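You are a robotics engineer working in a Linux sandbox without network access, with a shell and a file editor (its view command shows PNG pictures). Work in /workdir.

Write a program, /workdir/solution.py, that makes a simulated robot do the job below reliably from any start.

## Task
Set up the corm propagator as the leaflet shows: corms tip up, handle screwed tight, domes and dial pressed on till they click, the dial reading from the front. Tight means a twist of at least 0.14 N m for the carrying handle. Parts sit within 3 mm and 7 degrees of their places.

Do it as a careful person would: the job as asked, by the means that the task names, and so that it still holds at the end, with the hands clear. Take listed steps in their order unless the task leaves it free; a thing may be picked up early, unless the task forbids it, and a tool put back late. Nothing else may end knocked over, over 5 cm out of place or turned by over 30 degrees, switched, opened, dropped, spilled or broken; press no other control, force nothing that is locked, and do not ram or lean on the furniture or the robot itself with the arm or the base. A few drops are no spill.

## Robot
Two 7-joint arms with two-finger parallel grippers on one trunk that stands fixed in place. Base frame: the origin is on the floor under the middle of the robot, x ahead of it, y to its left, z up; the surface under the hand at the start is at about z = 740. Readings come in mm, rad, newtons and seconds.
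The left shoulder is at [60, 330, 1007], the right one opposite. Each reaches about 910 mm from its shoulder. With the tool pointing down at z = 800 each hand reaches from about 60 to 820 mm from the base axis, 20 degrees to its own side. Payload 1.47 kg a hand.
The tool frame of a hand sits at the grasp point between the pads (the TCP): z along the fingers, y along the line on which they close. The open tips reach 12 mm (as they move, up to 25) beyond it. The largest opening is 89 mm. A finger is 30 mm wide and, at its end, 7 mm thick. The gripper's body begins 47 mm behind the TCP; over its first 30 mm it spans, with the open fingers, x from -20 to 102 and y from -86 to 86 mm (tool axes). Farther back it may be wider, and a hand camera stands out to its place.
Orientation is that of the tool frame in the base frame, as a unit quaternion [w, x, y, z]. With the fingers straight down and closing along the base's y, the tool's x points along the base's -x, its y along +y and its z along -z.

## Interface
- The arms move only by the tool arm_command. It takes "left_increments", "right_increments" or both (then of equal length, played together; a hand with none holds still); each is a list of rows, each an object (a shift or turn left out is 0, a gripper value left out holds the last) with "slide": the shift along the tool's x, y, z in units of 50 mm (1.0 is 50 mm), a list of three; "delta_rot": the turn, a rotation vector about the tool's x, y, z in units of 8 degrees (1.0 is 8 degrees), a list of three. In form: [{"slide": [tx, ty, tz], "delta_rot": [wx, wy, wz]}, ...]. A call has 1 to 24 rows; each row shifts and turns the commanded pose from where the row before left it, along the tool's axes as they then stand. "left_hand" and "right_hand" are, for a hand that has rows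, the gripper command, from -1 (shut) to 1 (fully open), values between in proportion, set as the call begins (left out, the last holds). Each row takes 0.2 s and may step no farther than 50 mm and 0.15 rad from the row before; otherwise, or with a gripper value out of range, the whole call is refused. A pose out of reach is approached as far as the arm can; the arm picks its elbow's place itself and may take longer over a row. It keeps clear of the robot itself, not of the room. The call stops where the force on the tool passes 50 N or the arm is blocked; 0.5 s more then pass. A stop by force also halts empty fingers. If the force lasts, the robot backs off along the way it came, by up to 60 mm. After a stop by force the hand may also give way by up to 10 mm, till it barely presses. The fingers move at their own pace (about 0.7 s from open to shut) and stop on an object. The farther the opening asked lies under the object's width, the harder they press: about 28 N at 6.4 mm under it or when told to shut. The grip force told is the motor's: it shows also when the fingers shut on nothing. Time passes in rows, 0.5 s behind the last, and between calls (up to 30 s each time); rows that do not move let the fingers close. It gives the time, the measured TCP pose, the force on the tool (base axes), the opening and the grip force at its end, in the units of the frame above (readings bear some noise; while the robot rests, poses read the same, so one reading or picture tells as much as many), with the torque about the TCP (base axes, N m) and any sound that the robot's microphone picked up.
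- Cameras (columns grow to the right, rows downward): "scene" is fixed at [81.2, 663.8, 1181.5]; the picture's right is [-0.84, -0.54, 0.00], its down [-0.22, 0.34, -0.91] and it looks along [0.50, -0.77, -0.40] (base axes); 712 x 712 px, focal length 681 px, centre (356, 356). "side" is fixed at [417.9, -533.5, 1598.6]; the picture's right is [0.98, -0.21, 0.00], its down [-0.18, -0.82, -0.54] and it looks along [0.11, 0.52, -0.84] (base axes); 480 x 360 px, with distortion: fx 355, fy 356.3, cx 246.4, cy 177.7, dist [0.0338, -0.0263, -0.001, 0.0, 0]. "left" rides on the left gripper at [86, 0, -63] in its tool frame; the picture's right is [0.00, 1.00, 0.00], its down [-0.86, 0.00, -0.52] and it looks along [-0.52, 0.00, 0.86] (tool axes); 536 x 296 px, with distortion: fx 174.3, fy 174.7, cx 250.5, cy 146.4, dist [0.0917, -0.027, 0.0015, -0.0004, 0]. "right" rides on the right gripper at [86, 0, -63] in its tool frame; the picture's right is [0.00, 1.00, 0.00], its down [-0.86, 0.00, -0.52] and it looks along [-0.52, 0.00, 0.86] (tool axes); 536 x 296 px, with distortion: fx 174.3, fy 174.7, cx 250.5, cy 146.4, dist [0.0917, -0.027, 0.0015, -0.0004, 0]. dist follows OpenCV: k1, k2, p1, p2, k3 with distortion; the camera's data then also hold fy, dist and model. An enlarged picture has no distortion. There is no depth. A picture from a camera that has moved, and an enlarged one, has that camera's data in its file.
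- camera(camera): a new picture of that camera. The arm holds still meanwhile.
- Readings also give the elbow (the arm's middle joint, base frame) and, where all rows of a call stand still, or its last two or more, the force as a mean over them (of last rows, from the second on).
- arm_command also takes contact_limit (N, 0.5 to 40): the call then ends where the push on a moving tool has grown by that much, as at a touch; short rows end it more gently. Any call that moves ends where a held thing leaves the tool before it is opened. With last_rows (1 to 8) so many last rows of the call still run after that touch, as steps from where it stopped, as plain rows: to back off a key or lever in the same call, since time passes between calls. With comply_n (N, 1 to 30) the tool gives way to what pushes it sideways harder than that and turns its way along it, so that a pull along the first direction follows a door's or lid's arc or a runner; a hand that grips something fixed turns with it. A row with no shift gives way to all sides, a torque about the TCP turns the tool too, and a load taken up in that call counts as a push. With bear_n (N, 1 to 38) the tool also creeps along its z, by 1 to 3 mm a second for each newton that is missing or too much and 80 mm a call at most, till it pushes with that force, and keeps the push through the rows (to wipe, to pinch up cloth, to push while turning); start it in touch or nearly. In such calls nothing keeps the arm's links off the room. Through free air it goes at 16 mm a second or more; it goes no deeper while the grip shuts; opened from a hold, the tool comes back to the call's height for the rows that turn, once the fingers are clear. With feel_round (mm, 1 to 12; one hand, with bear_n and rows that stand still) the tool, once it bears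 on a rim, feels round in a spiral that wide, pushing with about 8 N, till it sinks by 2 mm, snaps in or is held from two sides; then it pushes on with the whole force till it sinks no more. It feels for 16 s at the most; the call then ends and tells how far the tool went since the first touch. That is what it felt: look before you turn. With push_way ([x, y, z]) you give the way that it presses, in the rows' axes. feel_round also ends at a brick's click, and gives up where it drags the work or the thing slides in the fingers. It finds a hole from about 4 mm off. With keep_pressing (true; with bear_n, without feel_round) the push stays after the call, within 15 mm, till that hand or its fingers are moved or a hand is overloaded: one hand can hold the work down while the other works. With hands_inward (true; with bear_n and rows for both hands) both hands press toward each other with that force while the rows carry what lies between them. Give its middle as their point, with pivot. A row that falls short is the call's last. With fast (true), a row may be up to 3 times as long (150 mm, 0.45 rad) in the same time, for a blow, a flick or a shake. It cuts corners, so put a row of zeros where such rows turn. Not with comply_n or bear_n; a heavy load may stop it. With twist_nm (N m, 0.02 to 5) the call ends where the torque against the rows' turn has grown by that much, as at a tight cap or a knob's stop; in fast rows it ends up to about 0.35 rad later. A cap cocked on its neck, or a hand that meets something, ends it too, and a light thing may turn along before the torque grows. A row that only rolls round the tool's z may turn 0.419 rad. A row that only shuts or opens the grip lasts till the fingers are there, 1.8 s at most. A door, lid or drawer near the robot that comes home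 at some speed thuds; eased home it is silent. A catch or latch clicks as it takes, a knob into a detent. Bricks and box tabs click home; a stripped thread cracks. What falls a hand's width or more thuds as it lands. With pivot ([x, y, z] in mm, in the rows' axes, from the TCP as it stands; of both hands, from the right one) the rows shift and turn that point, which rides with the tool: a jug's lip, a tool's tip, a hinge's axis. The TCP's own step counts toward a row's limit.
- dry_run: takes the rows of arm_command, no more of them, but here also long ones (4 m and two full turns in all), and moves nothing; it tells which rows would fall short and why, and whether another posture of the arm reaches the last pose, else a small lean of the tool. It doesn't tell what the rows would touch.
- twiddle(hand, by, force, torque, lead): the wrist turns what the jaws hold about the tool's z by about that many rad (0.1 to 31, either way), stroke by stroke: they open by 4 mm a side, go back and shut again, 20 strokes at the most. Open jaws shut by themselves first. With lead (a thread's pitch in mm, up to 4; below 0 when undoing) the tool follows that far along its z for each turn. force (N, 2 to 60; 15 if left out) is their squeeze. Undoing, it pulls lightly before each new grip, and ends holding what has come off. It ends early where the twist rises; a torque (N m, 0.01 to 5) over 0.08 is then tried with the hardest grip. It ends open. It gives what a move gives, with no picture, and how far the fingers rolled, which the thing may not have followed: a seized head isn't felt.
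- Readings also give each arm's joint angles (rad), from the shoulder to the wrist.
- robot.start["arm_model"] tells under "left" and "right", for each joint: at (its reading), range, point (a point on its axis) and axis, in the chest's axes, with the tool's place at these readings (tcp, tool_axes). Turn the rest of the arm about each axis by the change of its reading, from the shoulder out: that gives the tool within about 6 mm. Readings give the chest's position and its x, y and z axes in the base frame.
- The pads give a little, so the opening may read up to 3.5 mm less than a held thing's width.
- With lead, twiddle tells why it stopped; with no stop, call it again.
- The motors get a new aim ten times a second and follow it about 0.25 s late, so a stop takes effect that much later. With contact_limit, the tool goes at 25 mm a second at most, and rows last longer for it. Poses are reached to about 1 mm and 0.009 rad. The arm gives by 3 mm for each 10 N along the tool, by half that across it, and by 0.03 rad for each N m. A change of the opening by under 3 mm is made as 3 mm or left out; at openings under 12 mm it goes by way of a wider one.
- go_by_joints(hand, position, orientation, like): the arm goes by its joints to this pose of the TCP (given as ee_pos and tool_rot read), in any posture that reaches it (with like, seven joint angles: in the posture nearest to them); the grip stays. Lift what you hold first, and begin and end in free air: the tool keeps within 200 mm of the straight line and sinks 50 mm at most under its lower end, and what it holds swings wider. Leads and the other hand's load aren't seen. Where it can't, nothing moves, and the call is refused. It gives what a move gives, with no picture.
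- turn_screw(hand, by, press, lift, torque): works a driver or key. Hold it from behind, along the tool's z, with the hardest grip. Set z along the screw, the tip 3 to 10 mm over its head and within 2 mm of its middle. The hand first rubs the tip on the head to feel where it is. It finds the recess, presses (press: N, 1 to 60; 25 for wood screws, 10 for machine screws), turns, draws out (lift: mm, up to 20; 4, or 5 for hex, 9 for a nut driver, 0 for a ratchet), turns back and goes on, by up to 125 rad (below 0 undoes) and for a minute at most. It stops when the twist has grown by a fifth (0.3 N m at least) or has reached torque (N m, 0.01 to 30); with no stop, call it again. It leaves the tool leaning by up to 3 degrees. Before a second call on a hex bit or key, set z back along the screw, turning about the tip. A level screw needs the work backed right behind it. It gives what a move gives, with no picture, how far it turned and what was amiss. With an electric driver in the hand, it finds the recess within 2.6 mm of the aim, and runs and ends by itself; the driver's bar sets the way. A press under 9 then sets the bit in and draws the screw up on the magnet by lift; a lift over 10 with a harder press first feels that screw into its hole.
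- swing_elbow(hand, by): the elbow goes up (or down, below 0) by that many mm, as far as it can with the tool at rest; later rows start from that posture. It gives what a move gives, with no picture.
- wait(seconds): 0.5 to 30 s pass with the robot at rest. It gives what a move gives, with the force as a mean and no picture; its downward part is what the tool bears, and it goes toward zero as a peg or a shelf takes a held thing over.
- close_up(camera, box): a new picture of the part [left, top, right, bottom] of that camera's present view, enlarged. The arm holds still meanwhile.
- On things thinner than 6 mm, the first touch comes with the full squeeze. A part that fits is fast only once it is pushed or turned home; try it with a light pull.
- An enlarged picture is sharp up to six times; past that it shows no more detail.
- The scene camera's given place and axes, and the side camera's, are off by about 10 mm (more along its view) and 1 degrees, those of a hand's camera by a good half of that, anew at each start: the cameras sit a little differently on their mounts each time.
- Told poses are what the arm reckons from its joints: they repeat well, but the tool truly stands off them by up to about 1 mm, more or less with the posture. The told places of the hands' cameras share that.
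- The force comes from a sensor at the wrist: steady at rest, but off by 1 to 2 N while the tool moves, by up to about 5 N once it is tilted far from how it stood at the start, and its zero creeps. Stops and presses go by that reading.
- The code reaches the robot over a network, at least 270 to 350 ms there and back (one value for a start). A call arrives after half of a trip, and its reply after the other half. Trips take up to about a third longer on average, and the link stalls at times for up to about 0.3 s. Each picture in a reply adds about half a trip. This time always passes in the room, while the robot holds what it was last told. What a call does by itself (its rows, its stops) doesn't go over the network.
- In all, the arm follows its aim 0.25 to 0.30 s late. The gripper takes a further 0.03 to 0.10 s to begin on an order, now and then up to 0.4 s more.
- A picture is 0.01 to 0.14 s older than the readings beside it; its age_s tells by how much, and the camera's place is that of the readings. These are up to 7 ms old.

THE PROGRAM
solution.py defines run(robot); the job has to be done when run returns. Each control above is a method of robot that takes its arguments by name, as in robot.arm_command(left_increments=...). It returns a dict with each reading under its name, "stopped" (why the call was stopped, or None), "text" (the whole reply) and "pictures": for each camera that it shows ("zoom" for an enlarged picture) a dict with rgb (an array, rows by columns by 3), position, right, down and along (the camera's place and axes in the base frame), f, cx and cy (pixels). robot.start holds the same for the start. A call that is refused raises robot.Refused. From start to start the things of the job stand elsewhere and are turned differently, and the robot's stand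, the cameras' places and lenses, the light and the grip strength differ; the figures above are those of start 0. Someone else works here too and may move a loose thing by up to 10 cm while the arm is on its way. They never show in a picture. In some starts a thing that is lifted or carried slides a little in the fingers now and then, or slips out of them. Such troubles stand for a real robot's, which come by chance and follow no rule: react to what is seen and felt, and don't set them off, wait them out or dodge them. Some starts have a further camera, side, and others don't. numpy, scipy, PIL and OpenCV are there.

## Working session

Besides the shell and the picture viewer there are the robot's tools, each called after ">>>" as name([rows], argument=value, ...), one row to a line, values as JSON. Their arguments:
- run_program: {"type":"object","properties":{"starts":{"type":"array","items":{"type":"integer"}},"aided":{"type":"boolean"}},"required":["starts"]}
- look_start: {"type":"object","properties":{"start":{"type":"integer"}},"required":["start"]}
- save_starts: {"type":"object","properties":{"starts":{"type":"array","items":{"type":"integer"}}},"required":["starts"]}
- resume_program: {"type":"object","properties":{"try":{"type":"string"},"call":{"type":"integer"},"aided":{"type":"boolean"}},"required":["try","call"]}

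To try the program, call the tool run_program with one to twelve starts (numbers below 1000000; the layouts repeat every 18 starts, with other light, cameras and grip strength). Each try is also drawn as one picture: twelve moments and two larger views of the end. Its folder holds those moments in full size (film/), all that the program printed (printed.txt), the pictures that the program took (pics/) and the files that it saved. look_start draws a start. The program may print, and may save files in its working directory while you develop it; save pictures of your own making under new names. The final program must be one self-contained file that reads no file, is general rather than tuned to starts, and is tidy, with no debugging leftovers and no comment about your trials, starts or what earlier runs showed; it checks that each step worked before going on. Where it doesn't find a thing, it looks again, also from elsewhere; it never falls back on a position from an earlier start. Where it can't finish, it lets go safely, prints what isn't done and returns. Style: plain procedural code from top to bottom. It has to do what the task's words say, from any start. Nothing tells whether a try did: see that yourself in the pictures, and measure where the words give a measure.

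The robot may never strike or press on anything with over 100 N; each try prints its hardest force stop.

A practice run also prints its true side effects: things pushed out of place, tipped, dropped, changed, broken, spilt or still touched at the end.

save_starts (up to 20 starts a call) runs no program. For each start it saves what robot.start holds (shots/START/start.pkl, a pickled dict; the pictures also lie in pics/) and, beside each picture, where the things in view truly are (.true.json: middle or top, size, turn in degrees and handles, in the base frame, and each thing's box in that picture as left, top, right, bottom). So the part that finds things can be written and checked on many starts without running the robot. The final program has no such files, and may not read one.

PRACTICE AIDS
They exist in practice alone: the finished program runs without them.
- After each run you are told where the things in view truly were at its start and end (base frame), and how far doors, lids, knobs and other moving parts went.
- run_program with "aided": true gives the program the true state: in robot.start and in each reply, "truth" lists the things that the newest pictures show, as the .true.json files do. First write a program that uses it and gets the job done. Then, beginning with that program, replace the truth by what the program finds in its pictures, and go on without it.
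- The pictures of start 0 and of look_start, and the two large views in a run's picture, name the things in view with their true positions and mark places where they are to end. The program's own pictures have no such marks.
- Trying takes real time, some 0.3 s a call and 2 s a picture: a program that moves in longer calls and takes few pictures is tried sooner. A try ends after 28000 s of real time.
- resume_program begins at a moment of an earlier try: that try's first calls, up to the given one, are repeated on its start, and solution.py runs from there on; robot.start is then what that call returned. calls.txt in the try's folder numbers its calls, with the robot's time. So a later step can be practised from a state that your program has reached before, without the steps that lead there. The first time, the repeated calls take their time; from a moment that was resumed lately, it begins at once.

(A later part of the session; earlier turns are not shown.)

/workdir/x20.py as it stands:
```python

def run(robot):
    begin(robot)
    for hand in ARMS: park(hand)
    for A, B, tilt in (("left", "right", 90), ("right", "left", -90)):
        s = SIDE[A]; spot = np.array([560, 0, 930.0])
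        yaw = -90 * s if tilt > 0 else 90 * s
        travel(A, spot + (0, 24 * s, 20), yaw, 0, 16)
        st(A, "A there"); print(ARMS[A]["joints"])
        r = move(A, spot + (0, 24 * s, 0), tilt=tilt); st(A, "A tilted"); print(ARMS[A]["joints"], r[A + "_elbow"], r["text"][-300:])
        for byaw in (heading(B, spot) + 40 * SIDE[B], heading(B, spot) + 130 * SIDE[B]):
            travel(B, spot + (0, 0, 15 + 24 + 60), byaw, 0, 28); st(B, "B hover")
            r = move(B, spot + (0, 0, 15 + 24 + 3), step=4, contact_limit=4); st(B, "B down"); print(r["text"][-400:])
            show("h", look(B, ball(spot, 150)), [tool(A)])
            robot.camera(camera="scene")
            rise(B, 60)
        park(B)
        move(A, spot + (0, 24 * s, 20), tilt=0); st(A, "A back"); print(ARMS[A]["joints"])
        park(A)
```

```bash
cd /workdir && ls && wc -l p*.py dbg.py x21.py x20.py dev.py && cat p1_shapes.py p2_fit.py
```

```text
__pycache__
bak1
bak2
c0L.npy
c0R.npy
cp.py
dbg.py
dev.py
ed.py
fitbase.py
fitfing.py
geo.py
lib0.py
lib1.py
log.txt
mk.sh
mkx.sh
mont.py
p1_shapes.py
p2_fit.py
p2b_find.py
p3_move.py
p4_plan.py
p5_look.py
p6_base.py
p7_parts.py
p8_run.py
pics
pr.sh
runs
sheet.py
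shots
solution.py
start0
t1.py
t2.py
t3.py
t4.py
t5.py
tv.py
v
vis0.py
x1.py
x10.py
x11.py
x12.py
x2.py
x20.py
x21.py
x3.py
x4.py
x5.py
x6.py
x7.py
x8.py
x9.py
xlib.py
  243 p1_shapes.py
  132 p2_fit.py
  102 p2b_find.py
  165 p3_move.py
  161 p4_plan.py
  137 p5_look.py
   93 p6_base.py
  248 p7_parts.py
   40 p8_run.py
   67 dbg.py
   35 x21.py
   19 x20.py
   69 dev.py
 1511 total
import numpy as np
import cv2
from scipy import ndimage
from scipy.spatial.transform import Rotation as Rot

UP = np.array([0.0, 0.0, 1.0])
SIDE = {"left": 1, "right": -1}
OPEN = 88.8
TABLE = 740.0
HIGH = 980.0

# ---------------------------------------------------------------- shapes
# All sizes are in mm. A thing's origin is the middle of its foot; that of the base lies under
# its stud, with x to the right and y to the back. Round parts are given as (height, radius).
PROFILES = {
    "cup": [(0, 19.5), (36, 23.5)],
    "corm": [(0, 6), (4, 8), (19, 8), (25, 5.8), (27, 3), (34, 0.6)],
    "dome": [(0, 26.8), (5.4, 26.8), (5.5, 23.5), (36.3, 22), (39.8, 19), (40, 7), (50.5, 7), (52, 5.8)],
    "dial": [(0, 17), (16, 17), (17.3, 15.5)],
    "handle": [(0, 7.5), (13.5, 7.5), (18, 4.75), (93, 4.75), (96, 15), (110.5, 15), (114.7, 11)],
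}
CORNERS = [(-1, -1), (1, -1), (-1, 1), (1, 1)]
PLATE = 16.0
RINGS = [np.array([45.0 * i, 42.0 * j, PLATE]) for i, j in CORNERS]
SLOTS = [np.array([100.0 * i, 42.0 * j, PLATE]) for i, j in CORNERS]
DIAL_RING = np.array([0.0, -90.0, PLATE])
TRAY = (144.0, 123.0)


def turn(degrees):
    c, s = np.cos(np.radians(degrees)), np.sin(np.radians(degrees))
    return np.array([[c, -s, 0], [s, c, 0], [0, 0, 1.0]])


def unit(v):
    return v / (np.linalg.norm(v, axis=-1, keepdims=True) + 1e-12)


def wrap(degrees):
    return (degrees + 180) % 360 - 180


def yaw_of(R):
    return np.degrees(np.arctan2(R[1, 0], R[0, 0]))


def lean_of(R):
    return np.degrees(np.arccos(np.clip(R[2, 2], -1, 1)))


def to_world(frame, P):
    return np.asarray(P, float) @ frame["R"].T + frame["p"]


def to_local(frame, P):
    return (np.asarray(P, float) - frame["p"]) @ frame["R"]


def placed(frame, thing):
    """A thing that is given in a frame, as it stands in the world."""
    return dict(thing, p=to_world(frame, thing["p"]), R=frame["R"] @ thing["R"])


def relative(frame, thing):
    return dict(thing, p=to_local(frame, thing["p"]), R=frame["R"].T @ thing["R"])


def tip_z(gap):
    """How far the fingertips reach beyond the TCP at this opening."""
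    return np.sqrt(55.0 ** 2 - (35.5 - (OPEN - gap) / 2) ** 2) - 30.0


def box_distance(P, middle, half):
    d = np.abs(P - middle) - half
    return np.linalg.norm(np.maximum(d, 0), axis=-1) + np.minimum(d.max(-1), 0)


def round_distance(P, profile):
    z, r = np.array(profile, float).T
    side = np.hypot(P[..., 0], P[..., 1]) - np.interp(P[..., 2], z, r)
    d = np.stack([side, np.maximum(z[0] - P[..., 2], P[..., 2] - z[-1])], -1)
    return np.linalg.norm(np.maximum(d, 0), axis=-1) + np.minimum(d.max(-1), 0)


def hand_boxes(gap):
    """The gripper as boxes (middle, half sizes) in the tool frame."""
    tip, y = tip_z(gap), gap / 2
    knuckle = 51 + 0.42 * gap
    boxes = [((0, 0, -62), (24, 50, 15)), ((0, 0, -150), (37, 50, 73)),
             ((-44, 0, -99), (12, 18, 20)), ((90, 0, -80), (16, 13, 18)), ((56, 0, -108), (22, 6, 18))]
    for s in (-1, 1):
        boxes += [((0, s * (y + 3.5), tip - 20), (16, 3.5, 20)),
                  ((0, s * (y + 10), tip - 27), (10, 3.5, 17)),
                  ((0, s * (y + 10), tip - 50), (15, 11, 10)),
                  ((0, s * (y + knuckle) / 2, tip - 66), (8, (knuckle - y) / 2, 16))]
    return [(np.array(m, float), np.array(h, float)) for m, h in boxes]


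def distance(thing, P):
    """Rough signed distance of world points from a thing."""
    Q, kind = to_local(thing, P), thing["kind"]
    if kind == "hand":
        parts = [box_distance(Q, m, h) for m, h in hand_boxes(thing["gap"])]
    elif kind == "tray":
        parts = [box_distance(Q, (0, 0, 7), TRAY + (7,))]
    elif kind == "label":
        parts = [box_distance(Q, (0, 0, 13), (6, 1.5, 13)), box_distance(Q, (0, 0, 38), (16, 1.5, 12))]
    elif kind == "block":
        parts = [box_distance(Q, (0, 0, 8), (12.25, 7.65, 8))]
    elif kind == "collar":
        parts = [np.maximum(round_distance(Q, [(0, 15), (8, 15)]), 9 - np.hypot(Q[..., 0], Q[..., 1]))]
    elif kind == "base":
        parts = [box_distance(Q, (0, -15, 8), (120, 97.5, 8)), round_distance(Q, [(16, 4), (26.5, 4), (28, 2.7)])]
        parts += [box_distance(Q, s + (0, 0, 8), (10.2, 5.6, 8)) for s in SLOTS]
        for c, inner, outer, top in [(c, 22.5, 25.5, 11) for c in RINGS] + [(DIAL_RING, 18.2, 20.5, 6)]:
            wall = round_distance(Q - c, [(0, outer), (top, outer)])
            parts.append(np.maximum(wall, inner - np.hypot(Q[..., 0] - c[0], Q[..., 1] - c[1])))
    else:
        parts = [round_distance(Q, PROFILES[kind])]
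    return np.min(parts, axis=0)


# An outline is an array of edge samples: point, direction of the edge, way to its brighter side.
def circle(middle, radius, bright=0, count=48):
    a = np.arange(count) * 2 * np.pi / count
    out = np.c_[np.cos(a), np.sin(a), 0 * a]
    return np.c_[np.add(middle, radius * out), np.cross(UP, out), out * bright]


def line(a, b, bright=(0, 0, 0), step=2.0):
    a, b = np.array(a, float), np.array(b, float)
    count = max(2, int(np.linalg.norm(b - a) / step))
    s = (np.arange(count)[:, None] + 0.5) / count
    return np.c_[a + s * (b - a), np.tile(unit(b - a), (count, 1)), np.tile(bright, (count, 1))]


def rectangle(middle, hx, hy, bright=0, cut=1.0, step=2.0):
    sides = []
    for s in (-1, 1):
        sides.append(line((cut - hx, s * hy, 0), (hx - cut, s * hy, 0), (0, s * bright, 0), step))
        sides.append(line((s * hx, cut - hy, 0), (s * hx, hy - cut, 0), (s * bright, 0, 0), step))
    sides = np.vstack(sides)
    sides[:, :3] += middle
    return sides


def flanks(eye, low, high, step=2.0):
    """The two silhouette lines of a cone between two (height, radius) pairs."""
    (z0, r0), (z1, r1) = low, high
    ratio = (r0 + (r1 - r0) * (eye[2] - z0) / (z1 - z0)) / max(np.hypot(eye[0], eye[1]), 1e-6)
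    if abs(ratio) > 0.9:
        return np.zeros((0, 9))
    lines = []
    for s in (-1, 1):
        a = np.arctan2(eye[1], eye[0]) + s * np.arccos(ratio)
        out = np.array([np.cos(a), np.sin(a), 0])
        lines.append(line(r0 * out + z0 * UP, r1 * out + z1 * UP, step=step))
    return np.vstack(lines)


def outline(thing, eye):
    """The edges of a thing in its own frame, for an eye at that place."""
    kind = thing["kind"]
    if kind == "hand":
        tip, y, edges = tip_z(thing["gap"]), thing["gap"] / 2, []
        for s in (-1, 1):
            edges += [line((15.3, s * (y + 7.2), tip - 13), (15.3, s * (y + 7.2), tip - 3), (0, s, 0), 1),
                      line((15.3, s * (y + 2.5), tip - 1.5), (15.3, s * (y + 6), tip - 1.5), UP, 0.4),
                      line((-12, s * y, tip - 0.7), (12, s * y, tip - 0.7), UP),
                      line((-15, s * y, tip - 25), (-15, s * y, tip - 6), (-1, 0, 0))]
    elif kind == "tray":
        edges = [rectangle(15 * UP, *TRAY, cut=15, step=8)]
    elif kind == "block":
        edges = [rectangle(16 * UP, 12.25, 7.65, step=0.7)]
    elif kind == "collar":
        edges = [circle(8 * UP, 15)]
    elif kind == "base":
        edges = [circle(DIAL_RING + 6 * UP, 20.5, -1), circle(DIAL_RING + 5.3 * UP, 17.4, 1)]
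        if thing.get("rough"):
            edges += [rectangle((0, -15, 15), 120, 97.5, cut=8, step=3)]
        for ring, slot in zip(RINGS, SLOTS):
            edges += [circle(ring + 11 * UP, 25.5, -1), circle(ring + 9.8 * UP, 21.25, 1),
                      rectangle(slot + 16.1 * UP, 10.25, 5.6, -1), rectangle(slot + 14.7 * UP, 6.5, 1.87, 1)]
    elif kind == "label":
        edges = []
        for y in (-1.5, 1.5):
            edges += [line((-15, y, 50), (15, y, 50))]
            for s in (-1, 1):
                edges += [line((s * 16, y, 27), (s * 16, y, 49)), line((s * 7, y, 26), (s * 15, y, 26)),
                          line((s * 6, y, 1), (s * 6, y, 25)), line((s * 0.5, y, 0), (s * 5.5, y, 0))]
        edges += [line((s * 16, -1, z), (s * 16, 1, z), step=0.5) for s in (-1, 1) for z in (26, 50)]
        edges += [line((s * 6, -1, 0), (s * 6, 1, 0), step=0.5) for s in (-1, 1)]
    else:
        shape = PROFILES[kind]
        edges = [flanks(eye, a, b) for a, b in zip(shape, shape[1:]) if b[0] - a[0] > 3]
        rims = {"cup": [(0.8, 19.6, 0), (36, 23.45, 0), (34, 19.9, -1), (31, 8.9, 1)],
                "corm": [(4, 8, 0), (27, 3, 0)],
                "dome": [(5.4, 26.8, 0), (36.3, 22, 0), (40.3, 7, -1), (50.5, 7, -1)],
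                "dial": [(0, 17, 0), (16, 16.9, 0), (17.3, 14.8, -1)],
                "handle": [(0, 7.5, 0), (96, 14.9, 0), (110.5, 14.9, 0), (114.7, 11, 0)]}[kind]
        edges += [circle(z * UP, r, bright, int(16 + 2 * r)) for z, r, bright in rims]
    return np.vstack(edges)


def disc(z, radius, count=8):
    return circle(z * UP, radius, count=count)[:, :3]


BRIM = rectangle(10 * UP, TRAY[0] - 14, TRAY[1] - 14, step=25)[:, :3]
PLAQUE = [(x, 0, z) for x in (-13, 0, 13) for z in (29, 47)]
SPROUT = [("green", True, disc(31, 0.7)), ("green", False, disc(31, 9))]
HOLDER = [("wood", True, [(x, y, 10) for x in (-9, 9) for y in (-4, 4)]), ("wood", False, [(-20, 0, 10), (20, 0, 10)])]
# Where a thing shows (or doesn't show) a colour.
MARKS = {
    "brown tray": [("brown", True, BRIM)],
    "purple tray": [("purple", True, BRIM)],
    "base": [("pale", True, disc(16, 78, 16))],
    "cup": [("green", True, disc(35, 22, 12)), ("pale", True, disc(34, 15))],
    "dark corm": SPROUT + [("dark", True, disc(16, 4.5))],
    "pale corm": SPROUT + [("dark", False, disc(16, 4.5)), ("wood", True, disc(16, 4.5))],
    "dome": [("pale", True, disc(52, 3.5)), ("green", False, disc(36, 21)), ("wood", False, disc(38, 15))],
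    "dial": [("pale", True, disc(17.3, 11.5)), ("pale", False, disc(17.3, 20))],
    "handle": [("wood", True, np.r_[disc(114, 7), disc(103, 9)])],
    "black label": HOLDER + [("dark", True, PLAQUE)],
    "white label": HOLDER + [("pale", True, PLAQUE)],
}
# Upright cylinders (x, y, top, radius) that a thing fits in.
COLUMNS = {
    "cup": [(0, 0, 36, 23.5)],
    "corm": [(0, 0, 25, 8), (0, 0, 34, 3)],
    "dome": [(0, 0, 6, 27), (0, 0, 40, 23.5), (0, 0, 52, 7)],
    "dial": [(0, 0, 17.3, 17)],
    "handle": [(0, 0, 115, 15)],
    "label": [(x, 0, 50, 3) for x in range(-14, 15, 7)] + [(-5, 0, 16, 9), (5, 0, 16, 9)],
    "tray": [(x, y, 15, 3) for x, y, _ in rectangle(0, TRAY[0] - 3, TRAY[1] - 3, step=12)[:, :3]],
    "base": [(0, 0, 28, 4), (0, -90, 22, 20.5)] + [(x, y, 27, 25.5) for x, y, _ in RINGS]
            + [(x + shift, y, 32, 7.5) for x, y, _ in SLOTS for shift in (-5, 5)],
}
# What corms and labels stand in on their trays.
STANDS = {kind: [{"kind": stand, "p": np.zeros(3), "R": np.eye(3)}] for kind, stand in (("corm", "collar"), ("label", "block"))}
# How a thing is held: height of the fingertips over its foot, its width there, opening on the way to it.
GRIPS = {"handle": (92.5, 29.6, 48), "dial": (8.5, 33.6, 46), "cup": (22, 46.1, 62), "corm": (12.5, 15.7, 28),
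         "dome": (42, 14.1, 28), "label": (34, 2.9, 16), "slot": (3, 11.2, 26)}


# ---------------------------------------------------------------- pictures
def make_view(picture):
    left, _, right = np.linalg.svd(np.c_[picture["right"], picture["down"], picture["along"]])
    return {"p": np.array(picture["position"], float), "R": left @ right, "rgb": picture["rgb"],
            "f": picture["f"], "fy": picture.get("fy", picture["f"]), "cx": picture["cx"],
            "cy": picture["cy"], "dist": picture.get("dist", np.zeros(5)), "hands": [], "white": np.ones(3)}


def project(view, P):
    c = to_local(view, P)
    z = np.maximum(c[..., 2], 1.0)
    x, y = c[..., 0] / z, c[..., 1] / z
    if np.any(view["dist"]):
        k1, k2, p1, p2, k3 = view["dist"]
        r2 = np.minimum(x * x + y * y, 3.2)
        gain = 1 + r2 * (k1 + r2 * (k2 + r2 * k3))
        x, y = (x * gain + 2 * p1 * x * y + p2 * (r2 + 2 * x * x),
                y * gain + p1 * (r2 + 2 * y * y) + 2 * p2 * x * y)
    return np.stack([view["cx"] + view["f"] * x, view["cy"] + view["fy"] * y], -1)


def in_picture(view, uv, border=3):
    height, width = view["rgb"].shape[:2]
    return (uv.min(-1) > border) & (uv[..., 0] < width - 1 - border) & (uv[..., 1] < height - 1 - border)


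def hidden(view, P, things, margin, start=0.0):
    """Which points have one of the things between them and the camera."""
    steps = start + np.r_[np.arange(0, 12, 1.5), np.arange(12, 130, 4.0), np.arange(130, 300, 8.0)]
    way = view["p"] - P
    steps = np.minimum(steps, np.linalg.norm(way, axis=1)[:, None] - 45)
    ray = P[:, None] + unit(way)[:, None] * steps[..., None]
    result = np.zeros(len(P), bool)
    for thing in things:
        reach = {"base": 170, "hand": 130, "handle": 120}.get(thing["kind"], 60)
        near = np.linalg.norm(ray - thing["p"], axis=-1) < reach
        blocked = np.zeros(near.shape, bool)
        blocked[near] = distance(thing, ray[near]) < margin
        result |= blocked.any(1)
    return result


def visible_edges(view, thing, others, clip=True):
    if thing.get("parts"):
        whole = [dict(thing, parts=[])] + [placed(thing, part) for part in thing["parts"]]
        return np.vstack([visible_edges(view, one, [other for other in whole if other is not one] + list(others))
                          for one in whole])
    E = outline(thing, to_local(thing, view["p"]))
    E = np.c_[to_world(thing, E[:, :3]), E[:, 3:6] @ thing["R"].T, E[:, 6:] @ thing["R"].T]
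    E = E[in_picture(view, project(view, E[:, :3]))] if clip else E
    if thing["kind"] == "hand" or not len(E):
        return E
    keep = ~hidden(view, E[:, :3], view["hands"] + list(others), 0.8)
    if thing["kind"] == "dome":
        keep &= ~((to_local(thing, E[:, :3])[:, 2] > 40) & hidden(view, E[:, :3], [thing], -0.3, 1.5))
    elif thing["kind"] == "cup":
        inner = np.hypot(*to_local(thing, E[:, :3])[:, :2].T) < 20.4
        high = to_local(thing, E[:, :3])[:, 2] > 25
        ray = unit(to_local(thing, view["p"]) - to_local(thing, E[:, :3]))
        rise = (36 - to_local(thing, E[:, :3])[:, 2]) / np.maximum(ray[:, 2], 0.05)
        mouth = np.hypot(*(to_local(thing, E[:, :3]) + ray * rise[:, None])[:, :2].T)
        keep &= np.where(inner & high, mouth < 21.4, ~hidden(view, E[:, :3], [thing], -0.3, 1.5))
    elif thing["kind"] not in ("base", "tray"):
        keep &= ~hidden(view, E[:, :3], [thing], -0.2, 1.0)
    return E[keep]


def find_edges(view, E, reach):
    """The nearest clear edge in the picture across each sample: place, normal, weight, px per mm."""
    P = E[:, :3]
    uv = project(view, P)
    along = unit(project(view, P + 0.2 * E[:, 3:6]) - uv)
    normal = np.c_[along[:, 1], -along[:, 0]]
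    normal[((project(view, P + 0.2 * E[:, 6:]) - uv) * normal).sum(1) < 0] *= -1
    scale = view["f"] / to_local(view, P)[:, 2]
    span = np.maximum(reach * scale, 2.0)
    blur = max(0.7, np.median(span) / 10)
    image = cv2.GaussianBlur(view["rgb"].astype(np.float32), (0, 0), blur)
    ticks = np.linspace(-1, 1, 31)
    profile = 0
    for k in (-1.5, 0, 1.5):
        q = uv[:, None] + (ticks * span[:, None])[..., None] * normal[:, None] + k * along[:, None]
        q = q.astype(np.float32)
        profile = profile + cv2.remap(image, q[..., 0], q[..., 1], cv2.INTER_CUBIC,
                                      borderMode=cv2.BORDER_REPLICATE) / 3
    slope = (profile[:, 2:] - profile[:, :-2]) / (span[:, None, None] * 2 / 15) * 2.5 * np.hypot(blur, 1)
    step = np.where(E[:, 6:].any(1)[:, None], slope.mean(2), np.sqrt((slope ** 2).mean(2)))
    peak = (step[:, 1:-1] >= step[:, 2:]) & (step[:, 1:-1] >= step[:, :-2])
    score = peak * np.sqrt(np.maximum(step[:, 1:-1], 0)) * np.exp(-ticks[2:-2] ** 2)
    i, rows = score.argmax(1) + 1, np.arange(len(P))
    a, b, c = step[rows, i - 1], step[rows, i], step[rows, i + 1]
    shift = (ticks[i + 1] + np.clip(0.5 * (a - c) / (a - 2 * b + c - 1e-9), -1, 1) / 15) * span
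    found = uv + shift[:, None] * normal
    weight = np.clip((b - 3) / 10, 0, 1) * (score.max(1) > 0) * in_picture(view, found)
    return found, normal, weight, scale


def fit(thing, views, spread, reaches=(3, 2, 1.2, 0.8), others=(), axes=np.eye(3), pivot=None):
    """Moves a copy of the thing till its edges match the pictures. spread is the leeway along and
    about the axes, in mm and degrees. The copy's 'match' is the share of its edges that were found."""
    pivot = thing["p"] if pivot is None else pivot
    spread = np.r_[spread[:3], np.radians(spread[3:])]
    free = np.flatnonzero(spread)

    def posed(x):
        R = Rot.from_rotvec(axes @ (x * spread)[3:]).as_matrix()
        return dict(thing, p=pivot + R @ (thing["p"] - pivot) + axes @ (x * spread)[:3], R=R @ thing["R"])

    def misfit(x):
        moved = posed(x)
        return np.concatenate([((project(view, to_world(moved, P)) - found) * normal).sum(1) / scale
                               for view, P, found, normal, _, scale in seen])

    x, error, weight, scale = np.zeros(6), np.zeros(0), np.zeros(0), np.ones(0)
    for reach in reaches:
        seen, moved = [], posed(x)
        for view in views:
            E = visible_edges(view, moved, others)
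            if len(E):
                seen.append((view, to_local(moved, E[:, :3])) + find_edges(view, E, reach))
        if not seen:
            return dict(thing, match=0.0, count=0)
        weight, scale = (np.concatenate([s[k] for s in seen]) for k in (4, 5))
        for _ in range(4):
            error = misfit(x)
            J = np.array([(misfit(x + 1e-3 * np.eye(6)[k]) - error) / 1e-3 for k in free]).T.reshape(len(error), -1)
            w = weight / (1 + (error / (0.25 * reach)) ** 2) / 0.5 ** 2
            x[free] -= np.linalg.solve(J.T @ (J * w[:, None]) + np.eye(len(free)), J.T @ (w * error) + x[free])
    good = weight * (np.abs(misfit(x)) < np.maximum(0.5, 0.8 / scale))
    return dict(posed(x), match=float(good.mean()), count=len(good))
```

```bash
cd /workdir && cat p2b_find.py p3_move.py
```

```text
# ---------------------------------------------------------------- finding things
def ramp(value, low, high):
    return np.clip((value - low) / (high - low), 0, 1)


def evidence(view, slack):
    """Pictures that tell how clear an edge of each of eight directions is within 'slack' pixels,
    and how well each pixel fits a few colours."""
    rgb = cv2.GaussianBlur(view["rgb"].astype(np.float32), (0, 0), 0.8)
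    image = cv2.GaussianBlur(np.log(rgb + 12), (0, 0), max(0.7, slack / 3))
    dv, du = np.gradient(image, axis=(0, 1))
    across = [np.sqrt(((du * np.cos(a) + dv * np.sin(a)) ** 2).mean(2)) for a in np.arange(8) * np.pi / 8]
    disc = cv2.getStructuringElement(cv2.MORPH_ELLIPSE, (2 * round(slack) + 1,) * 2)
    edges = []
    for k in range(8):
        clear = ramp((across[k] - 1.5 * across[k - 4]) * max(1.5, slack / 2), 0.01, 0.06).astype(np.float32)
        edges.append((cv2.dilate(clear, disc) + cv2.GaussianBlur(clear, (0, 0), slack / 2)) / 2)
    red, green, blue = np.moveaxis((rgb + 1) / view["white"], 2, 0)
    light = np.maximum(red, np.maximum(green, blue))
    light /= np.median(light)
    tint = np.stack([np.log(red / green), np.log(green / blue)], -1)
    colours = {"green": ramp(green / np.maximum(red, blue), 0.96, 1.12),
               "pale": ramp(np.linalg.norm(tint, axis=-1), 0.32, 0.2) * ramp(light, 0.7, 0.95),
               "dark": ramp(light, 0.75, 0.5),
               "wood": ramp(tint[..., 1], 0.08, 0.17) * ramp(tint[..., 0], -0.06, 0.03),
               "brown": ramp(np.linalg.norm(tint - (0.15, 0.1), axis=-1), 0.14, 0.07),
               "purple": ramp(tint[..., 1], -0.15, -0.28)}
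    return np.array(edges), colours


def sample(image, uv, layer=None):
    height, width = image.shape[-2:]
    u, v = np.rint(uv[..., 0]).astype(int), np.rint(uv[..., 1]).astype(int)
    inside = (u >= 0) & (v >= 0) & (u < width) & (v < height)
    u, v = u * inside, v * inside
    return (image[v, u] if layer is None else image[layer, v, u]) * inside


def edge_score(view, edges, P, directions):
    """How well each set of edge samples lies on edges of the picture."""
    uv = project(view, P)
    way = project(view, P + directions) - uv
    layer = np.rint(np.arctan2(-way[..., 0], way[..., 1]) * 8 / np.pi).astype(int) % 8
    return sample(edges, uv, layer).mean(1)


def search(view, name, middle, half, step, turns, count):
    """The best few places for a thing on a grid round 'middle', going by its edges and colours."""
    kind = name.split()[-1]
    edges, colours = evidence(view, max(1.0, 0.6 * step * view["f"] / np.linalg.norm(view["p"] - middle)))
    xs, ys = (np.arange(-h, h + 1, step) for h in half)
    grid = middle + np.stack(np.broadcast_arrays(xs[:, None], ys[None], 0.0), -1).reshape(-1, 3)
    facing = np.zeros(len(grid))
    if kind in PROFILES:
        facing = np.angle(((grid - view["p"]) @ (1, 1j, 0)) / ((middle - view["p"]) @ (1, 1j, 0)))
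    spin = Rot.from_rotvec(facing[:, None] * UP).as_matrix().transpose(0, 2, 1)
    scores = []
    for R in turns:
        thing = {"kind": kind, "p": middle, "R": R, "rough": True}
        E = visible_edges(dict(view, hands=[]), thing, [], clip=False)
        E = E[::max(1, len(E) // 70)]
        score = edge_score(view, edges, grid[:, None] + (E[:, :3] - middle) @ spin, E[:, 3:6] @ spin)
        for colour, wanted, P in MARKS[name]:
            share = sample(colours[colour], project(view, grid[:, None] + np.dot(P, R.T) @ spin)).mean(1)
            score *= 0.2 + 0.8 * (share if wanted else 1 - share)
        scores.append(score)
    best, which = np.max(scores, 0), np.argmax(scores, 0)
    found = []
    for _ in range(count):
        i = best.argmax()
        found.append({"name": name, "kind": kind, "p": grid[i], "R": turns[which[i]], "score": best[i]})
        best = best * (np.linalg.norm(grid - grid[i], axis=1) > 20)
    return found


def read_dial(view, dial):
    """The dial, turned as its red needle shows, unless an earlier look showed the needle more clearly.
    The needle stands 46.5 degrees to the right of the face's top."""
    angles = np.arange(0, 360, 2.0)
    spokes = np.array([[turn(a) @ (r, 0, 0) for r in np.arange(3, 10.5, 0.5)] for a in angles])
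    uv = project(view, dial["p"] + 17.4 * dial["R"][:, 2] + spokes)
    red, green, blue = (sample(view["rgb"][..., k], uv) / view["white"][k] + 1 for k in range(3))
    redness = np.log(2 * red / (green + blue)).mean(1)
    redness = np.maximum(redness - (np.median(redness) + redness.max()) / 2, 0)
    if redness.max() < dial.get("needle", 0):
        return dial
    needle = np.degrees(np.angle(redness @ np.exp(1j * np.radians(angles))))
    return dict(dial, R=turn(needle - 43.5), needle=redness.max())


def table_edge(view, tray):
    """The x of the table's front edge: the first clear change of colour before the tray."""
    front = to_world(tray, [(-TRAY[0], -TRAY[1], 0), (-TRAY[0], TRAY[1], 0)])[:, 0].min()
    xs = front - np.arange(10, 80.0)
    strip = np.stack(np.broadcast_arrays(xs[:, None], tray["p"][1] + np.arange(-100, 100, 4), TABLE), -1)
    uv = project(view, strip)
    colour = np.log(np.median([sample(view["rgb"][..., k], uv) for k in range(3)], 2) + 5.0)
    tint = ndimage.gaussian_filter1d(colour - colour.mean(0), 2, order=1)
    change = np.linalg.norm(tint, axis=0) * in_picture(view, uv).all(1)
    return xs[change.argmax()] if change.max() > 0.012 else front - 20


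# ---------------------------------------------------------------- arms
STATE = {"edge": np.inf, "base": None, "trays": {}, "loose": {}, "seated": []}
ARMS = {"left": {}, "right": {}}


def orient(yaw, tilt):
    """Tool pointing down, its camera side turned away from 'yaw', its fingers leant toward it by 'tilt'."""
    return Rot.from_euler("ZY", [yaw, -tilt], degrees=True).as_matrix() @ np.diag([-1.0, 1.0, -1.0])


def shoulder(hand):
    return np.array([60.0, 330.0 * SIDE[hand], 1007.0])


def heading(hand, p):
    return np.degrees(np.arctan2(p[1] - shoulder(hand)[1], p[0] - shoulder(hand)[0]))


def wrist_yaw(hand, p, yaw):
    """The same yaw, give or take whole turns, as the wrist would reach it at p."""
    middle = heading(hand, p) + 180 * SIDE[hand]
    return middle + wrap(yaw - middle)


def stretch(hand, p, R):
    """How far upper arm and forearm have to span for this pose; they can span 648 mm."""
    way = shoulder(hand) - p + 269 * R[:, 2]
    along = way @ R[:, 2]
    return np.hypot(along, np.linalg.norm(way - along * R[:, 2]) - 76)


def within_reach(hand, p, R, span=635):
    p = np.array(p, float)
    for _ in range(200):
        if stretch(hand, p, R) > span:
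            p[:2] += 2 * unit((shoulder(hand) - p)[:2])
    return p


def note(reply):
    for hand, arm in ARMS.items():
        w, x, y, z = reply[hand + "_tool_rot"]
        arm.update(p=np.array(reply[hand + "_ee_pos"], float), R=Rot.from_quat([x, y, z, w]).as_matrix(),
                   gap=reply[hand + "_finger_gap"], force=np.array(reply[hand + "_ft_force"], float),
                   joints=reply[hand + "_joint angles"])
    STATE["reply"] = reply
    trace(reply)  #dbg
    return reply


def take_aim_from_reading(hand):
    arm = ARMS[hand]
    yaw = np.degrees(np.arctan2(-arm["R"][0, 1], arm["R"][1, 1]))
    rough = heading(hand, arm["p"]) + SIDE[hand] * (np.degrees(arm["joints"][6]) + 180)
    rough = arm.get("yaw", rough) if abs(wrap(yaw - arm.get("yaw", yaw))) < 5 else rough
    z = turn(-yaw) @ arm["R"][:, 2]
    arm.update(aim=arm["p"].copy(), aim_R=arm["R"].copy(), yaw=rough + wrap(yaw - rough),
               tilt=np.degrees(np.arctan2(z[0], -z[2])))


def lost(hand):
    """Whether a part that was held has left the fingers."""
    return "held" in ARMS[hand] and ARMS[hand]["gap"] < 1.5


def follow(hand, poses, gap=None, step=45.0, **options):
    """Leads the hand in straight lines through poses (x, y, z, yaw, tilt)."""
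    arm = ARMS[hand]
    way = [np.r_[arm["aim"], arm["yaw"], arm["tilt"]]]
    for pose in poses:
        change = pose - way[-1]
        count = np.ceil(max(1, np.linalg.norm(change[:3]) / step, np.linalg.norm(change[3:]) / 7.5))
        way += list(np.linspace(way[-1], pose, int(count) + 1)[1:])
    rows, p, R = [], arm["aim"], arm["aim_R"]
    for pose in way[1:]:
        rotation = Rot.from_matrix(R.T @ orient(*pose[3:])).as_rotvec(degrees=True)
        rows.append({"slide": ((pose[:3] - p) @ R / 50).tolist(), "delta_rot": (rotation / 8).tolist()})
        p, R = pose[:3], orient(*pose[3:])
    rows += [{}, {}]
    if gap is not None:
        options[hand + "_hand"] = float(np.clip(2 * gap / OPEN - 1, -1, 1))
    for first in range(0, len(rows), 24):
        reply = note(STATE["robot"].arm_command(**{hand + "_increments": rows[first:first + 24]}, **options))
        if reply["stopped"] or "out of reach" in reply["text"] or lost(hand):
            take_aim_from_reading(hand)
            return reply
    arm.update(aim=p, aim_R=R, yaw=way[-1][3], tilt=way[-1][4])
    if "bear_n" in options:
        take_aim_from_reading(hand)
    return reply


def move(hand, p=None, yaw=None, tilt=None, gap=None, **options):
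    """Goes straight to a pose; what is left out stays as it is."""
    arm = ARMS[hand]
    pose = np.r_[arm["aim"] if p is None else p, arm["yaw"] if yaw is None else yaw, arm["tilt"] if tilt is None else tilt]
    return follow(hand, [pose], gap, **options)


def swing(hand, p, yaw, tilt):
    """Goes by the joints to a pose high over the table and ends with the elbow up, if the arm can."""
    side, ahead = SIDE[hand], heading(hand, p)
    like = [np.radians(-side * ahead), 0, 0, 1.9, 0, 1.3, np.radians(side * (yaw - ahead) - 180)]
    x, y, z, w = Rot.from_matrix(orient(yaw, tilt)).as_quat()
    try:
        note(STATE["robot"].go_by_joints(hand=hand, position=p.tolist(), orientation=[w, x, y, z], like=like))
    except STATE["robot"].Refused as e:
        print("SWING REFUSED", hand, p.round(), yaw, tilt, ARMS[hand]["p"], ARMS[hand]["joints"], e)  #dbg
        return
    ARMS[hand].pop("yaw")
    take_aim_from_reading(hand)
    st(hand, "swing %s" % (ARMS[hand]["p"] - p).round(1))  #dbg


def settle(hand, p, point=(0, 0, 0), **options):
    """Brings a point of the tool to p, and trims the aim till the readings show it there."""
    arm = ARMS[hand]
    for attempt in range(5):
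        miss = p - to_world(arm, point)
        if attempt and np.linalg.norm(miss * (1, 1, 0.5)) < 0.3 + 0.1 * attempt:
            break
        aim = p - arm["aim_R"] @ point
        if attempt:
            arm["aim"] = aim - miss * (1.0 if attempt == 1 else 0.7)
        if move(hand, aim, **options)["stopped"]:
            return False
    return True


def tool(hand):
    return {"kind": "hand", "p": ARMS[hand]["p"], "R": ARMS[hand]["R"], "gap": ARMS[hand]["gap"]}


def hand_view(hand, view):
    """A view from a hand's camera, set where the calibration says the camera really sits."""
    arm = ARMS[hand]
    return dict(view, p=to_world(arm, arm["mount"]["p"]), R=arm["R"] @ arm["mount"]["R"],
                hands=[tool(hand)], white=arm["white"])


def ball(p, size):
    return p + size / 2 * unit(np.indices((3, 3, 3)).reshape(3, -1).T - 1.0)


def look(hand, P):
    """An enlarged picture that takes in these points."""
    lens = hand_view(hand, ARMS[hand]["lens"])
    frame = np.array(lens["rgb"].shape[1::-1])
    uv = np.clip(project(lens, P), 0, frame)
    half = frame * np.clip((np.ptp(uv, axis=0) / frame).max(), 1 / 6, 0.98) / 2
    middle = np.clip((uv.min(0) + uv.max(0)) / 2, half, frame - half)
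    reply = STATE["robot"].close_up(camera=hand, box=np.r_[middle - half, middle + half].tolist())
    DBG["truth"] = reply.get("truth")  #dbg
    return hand_view(hand, make_view(reply["pictures"]["zoom"]))


def begin(robot):
    STATE["robot"] = robot
    note(robot.start)
    for hand, arm in ARMS.items():
        take_aim_from_reading(hand)
        lens = make_view(robot.start["pictures"][hand])
        arm.update(lens=lens, white=np.ones(3), mount={"p": to_local(arm, lens["p"]), "R": arm["R"].T @ lens["R"]})
```

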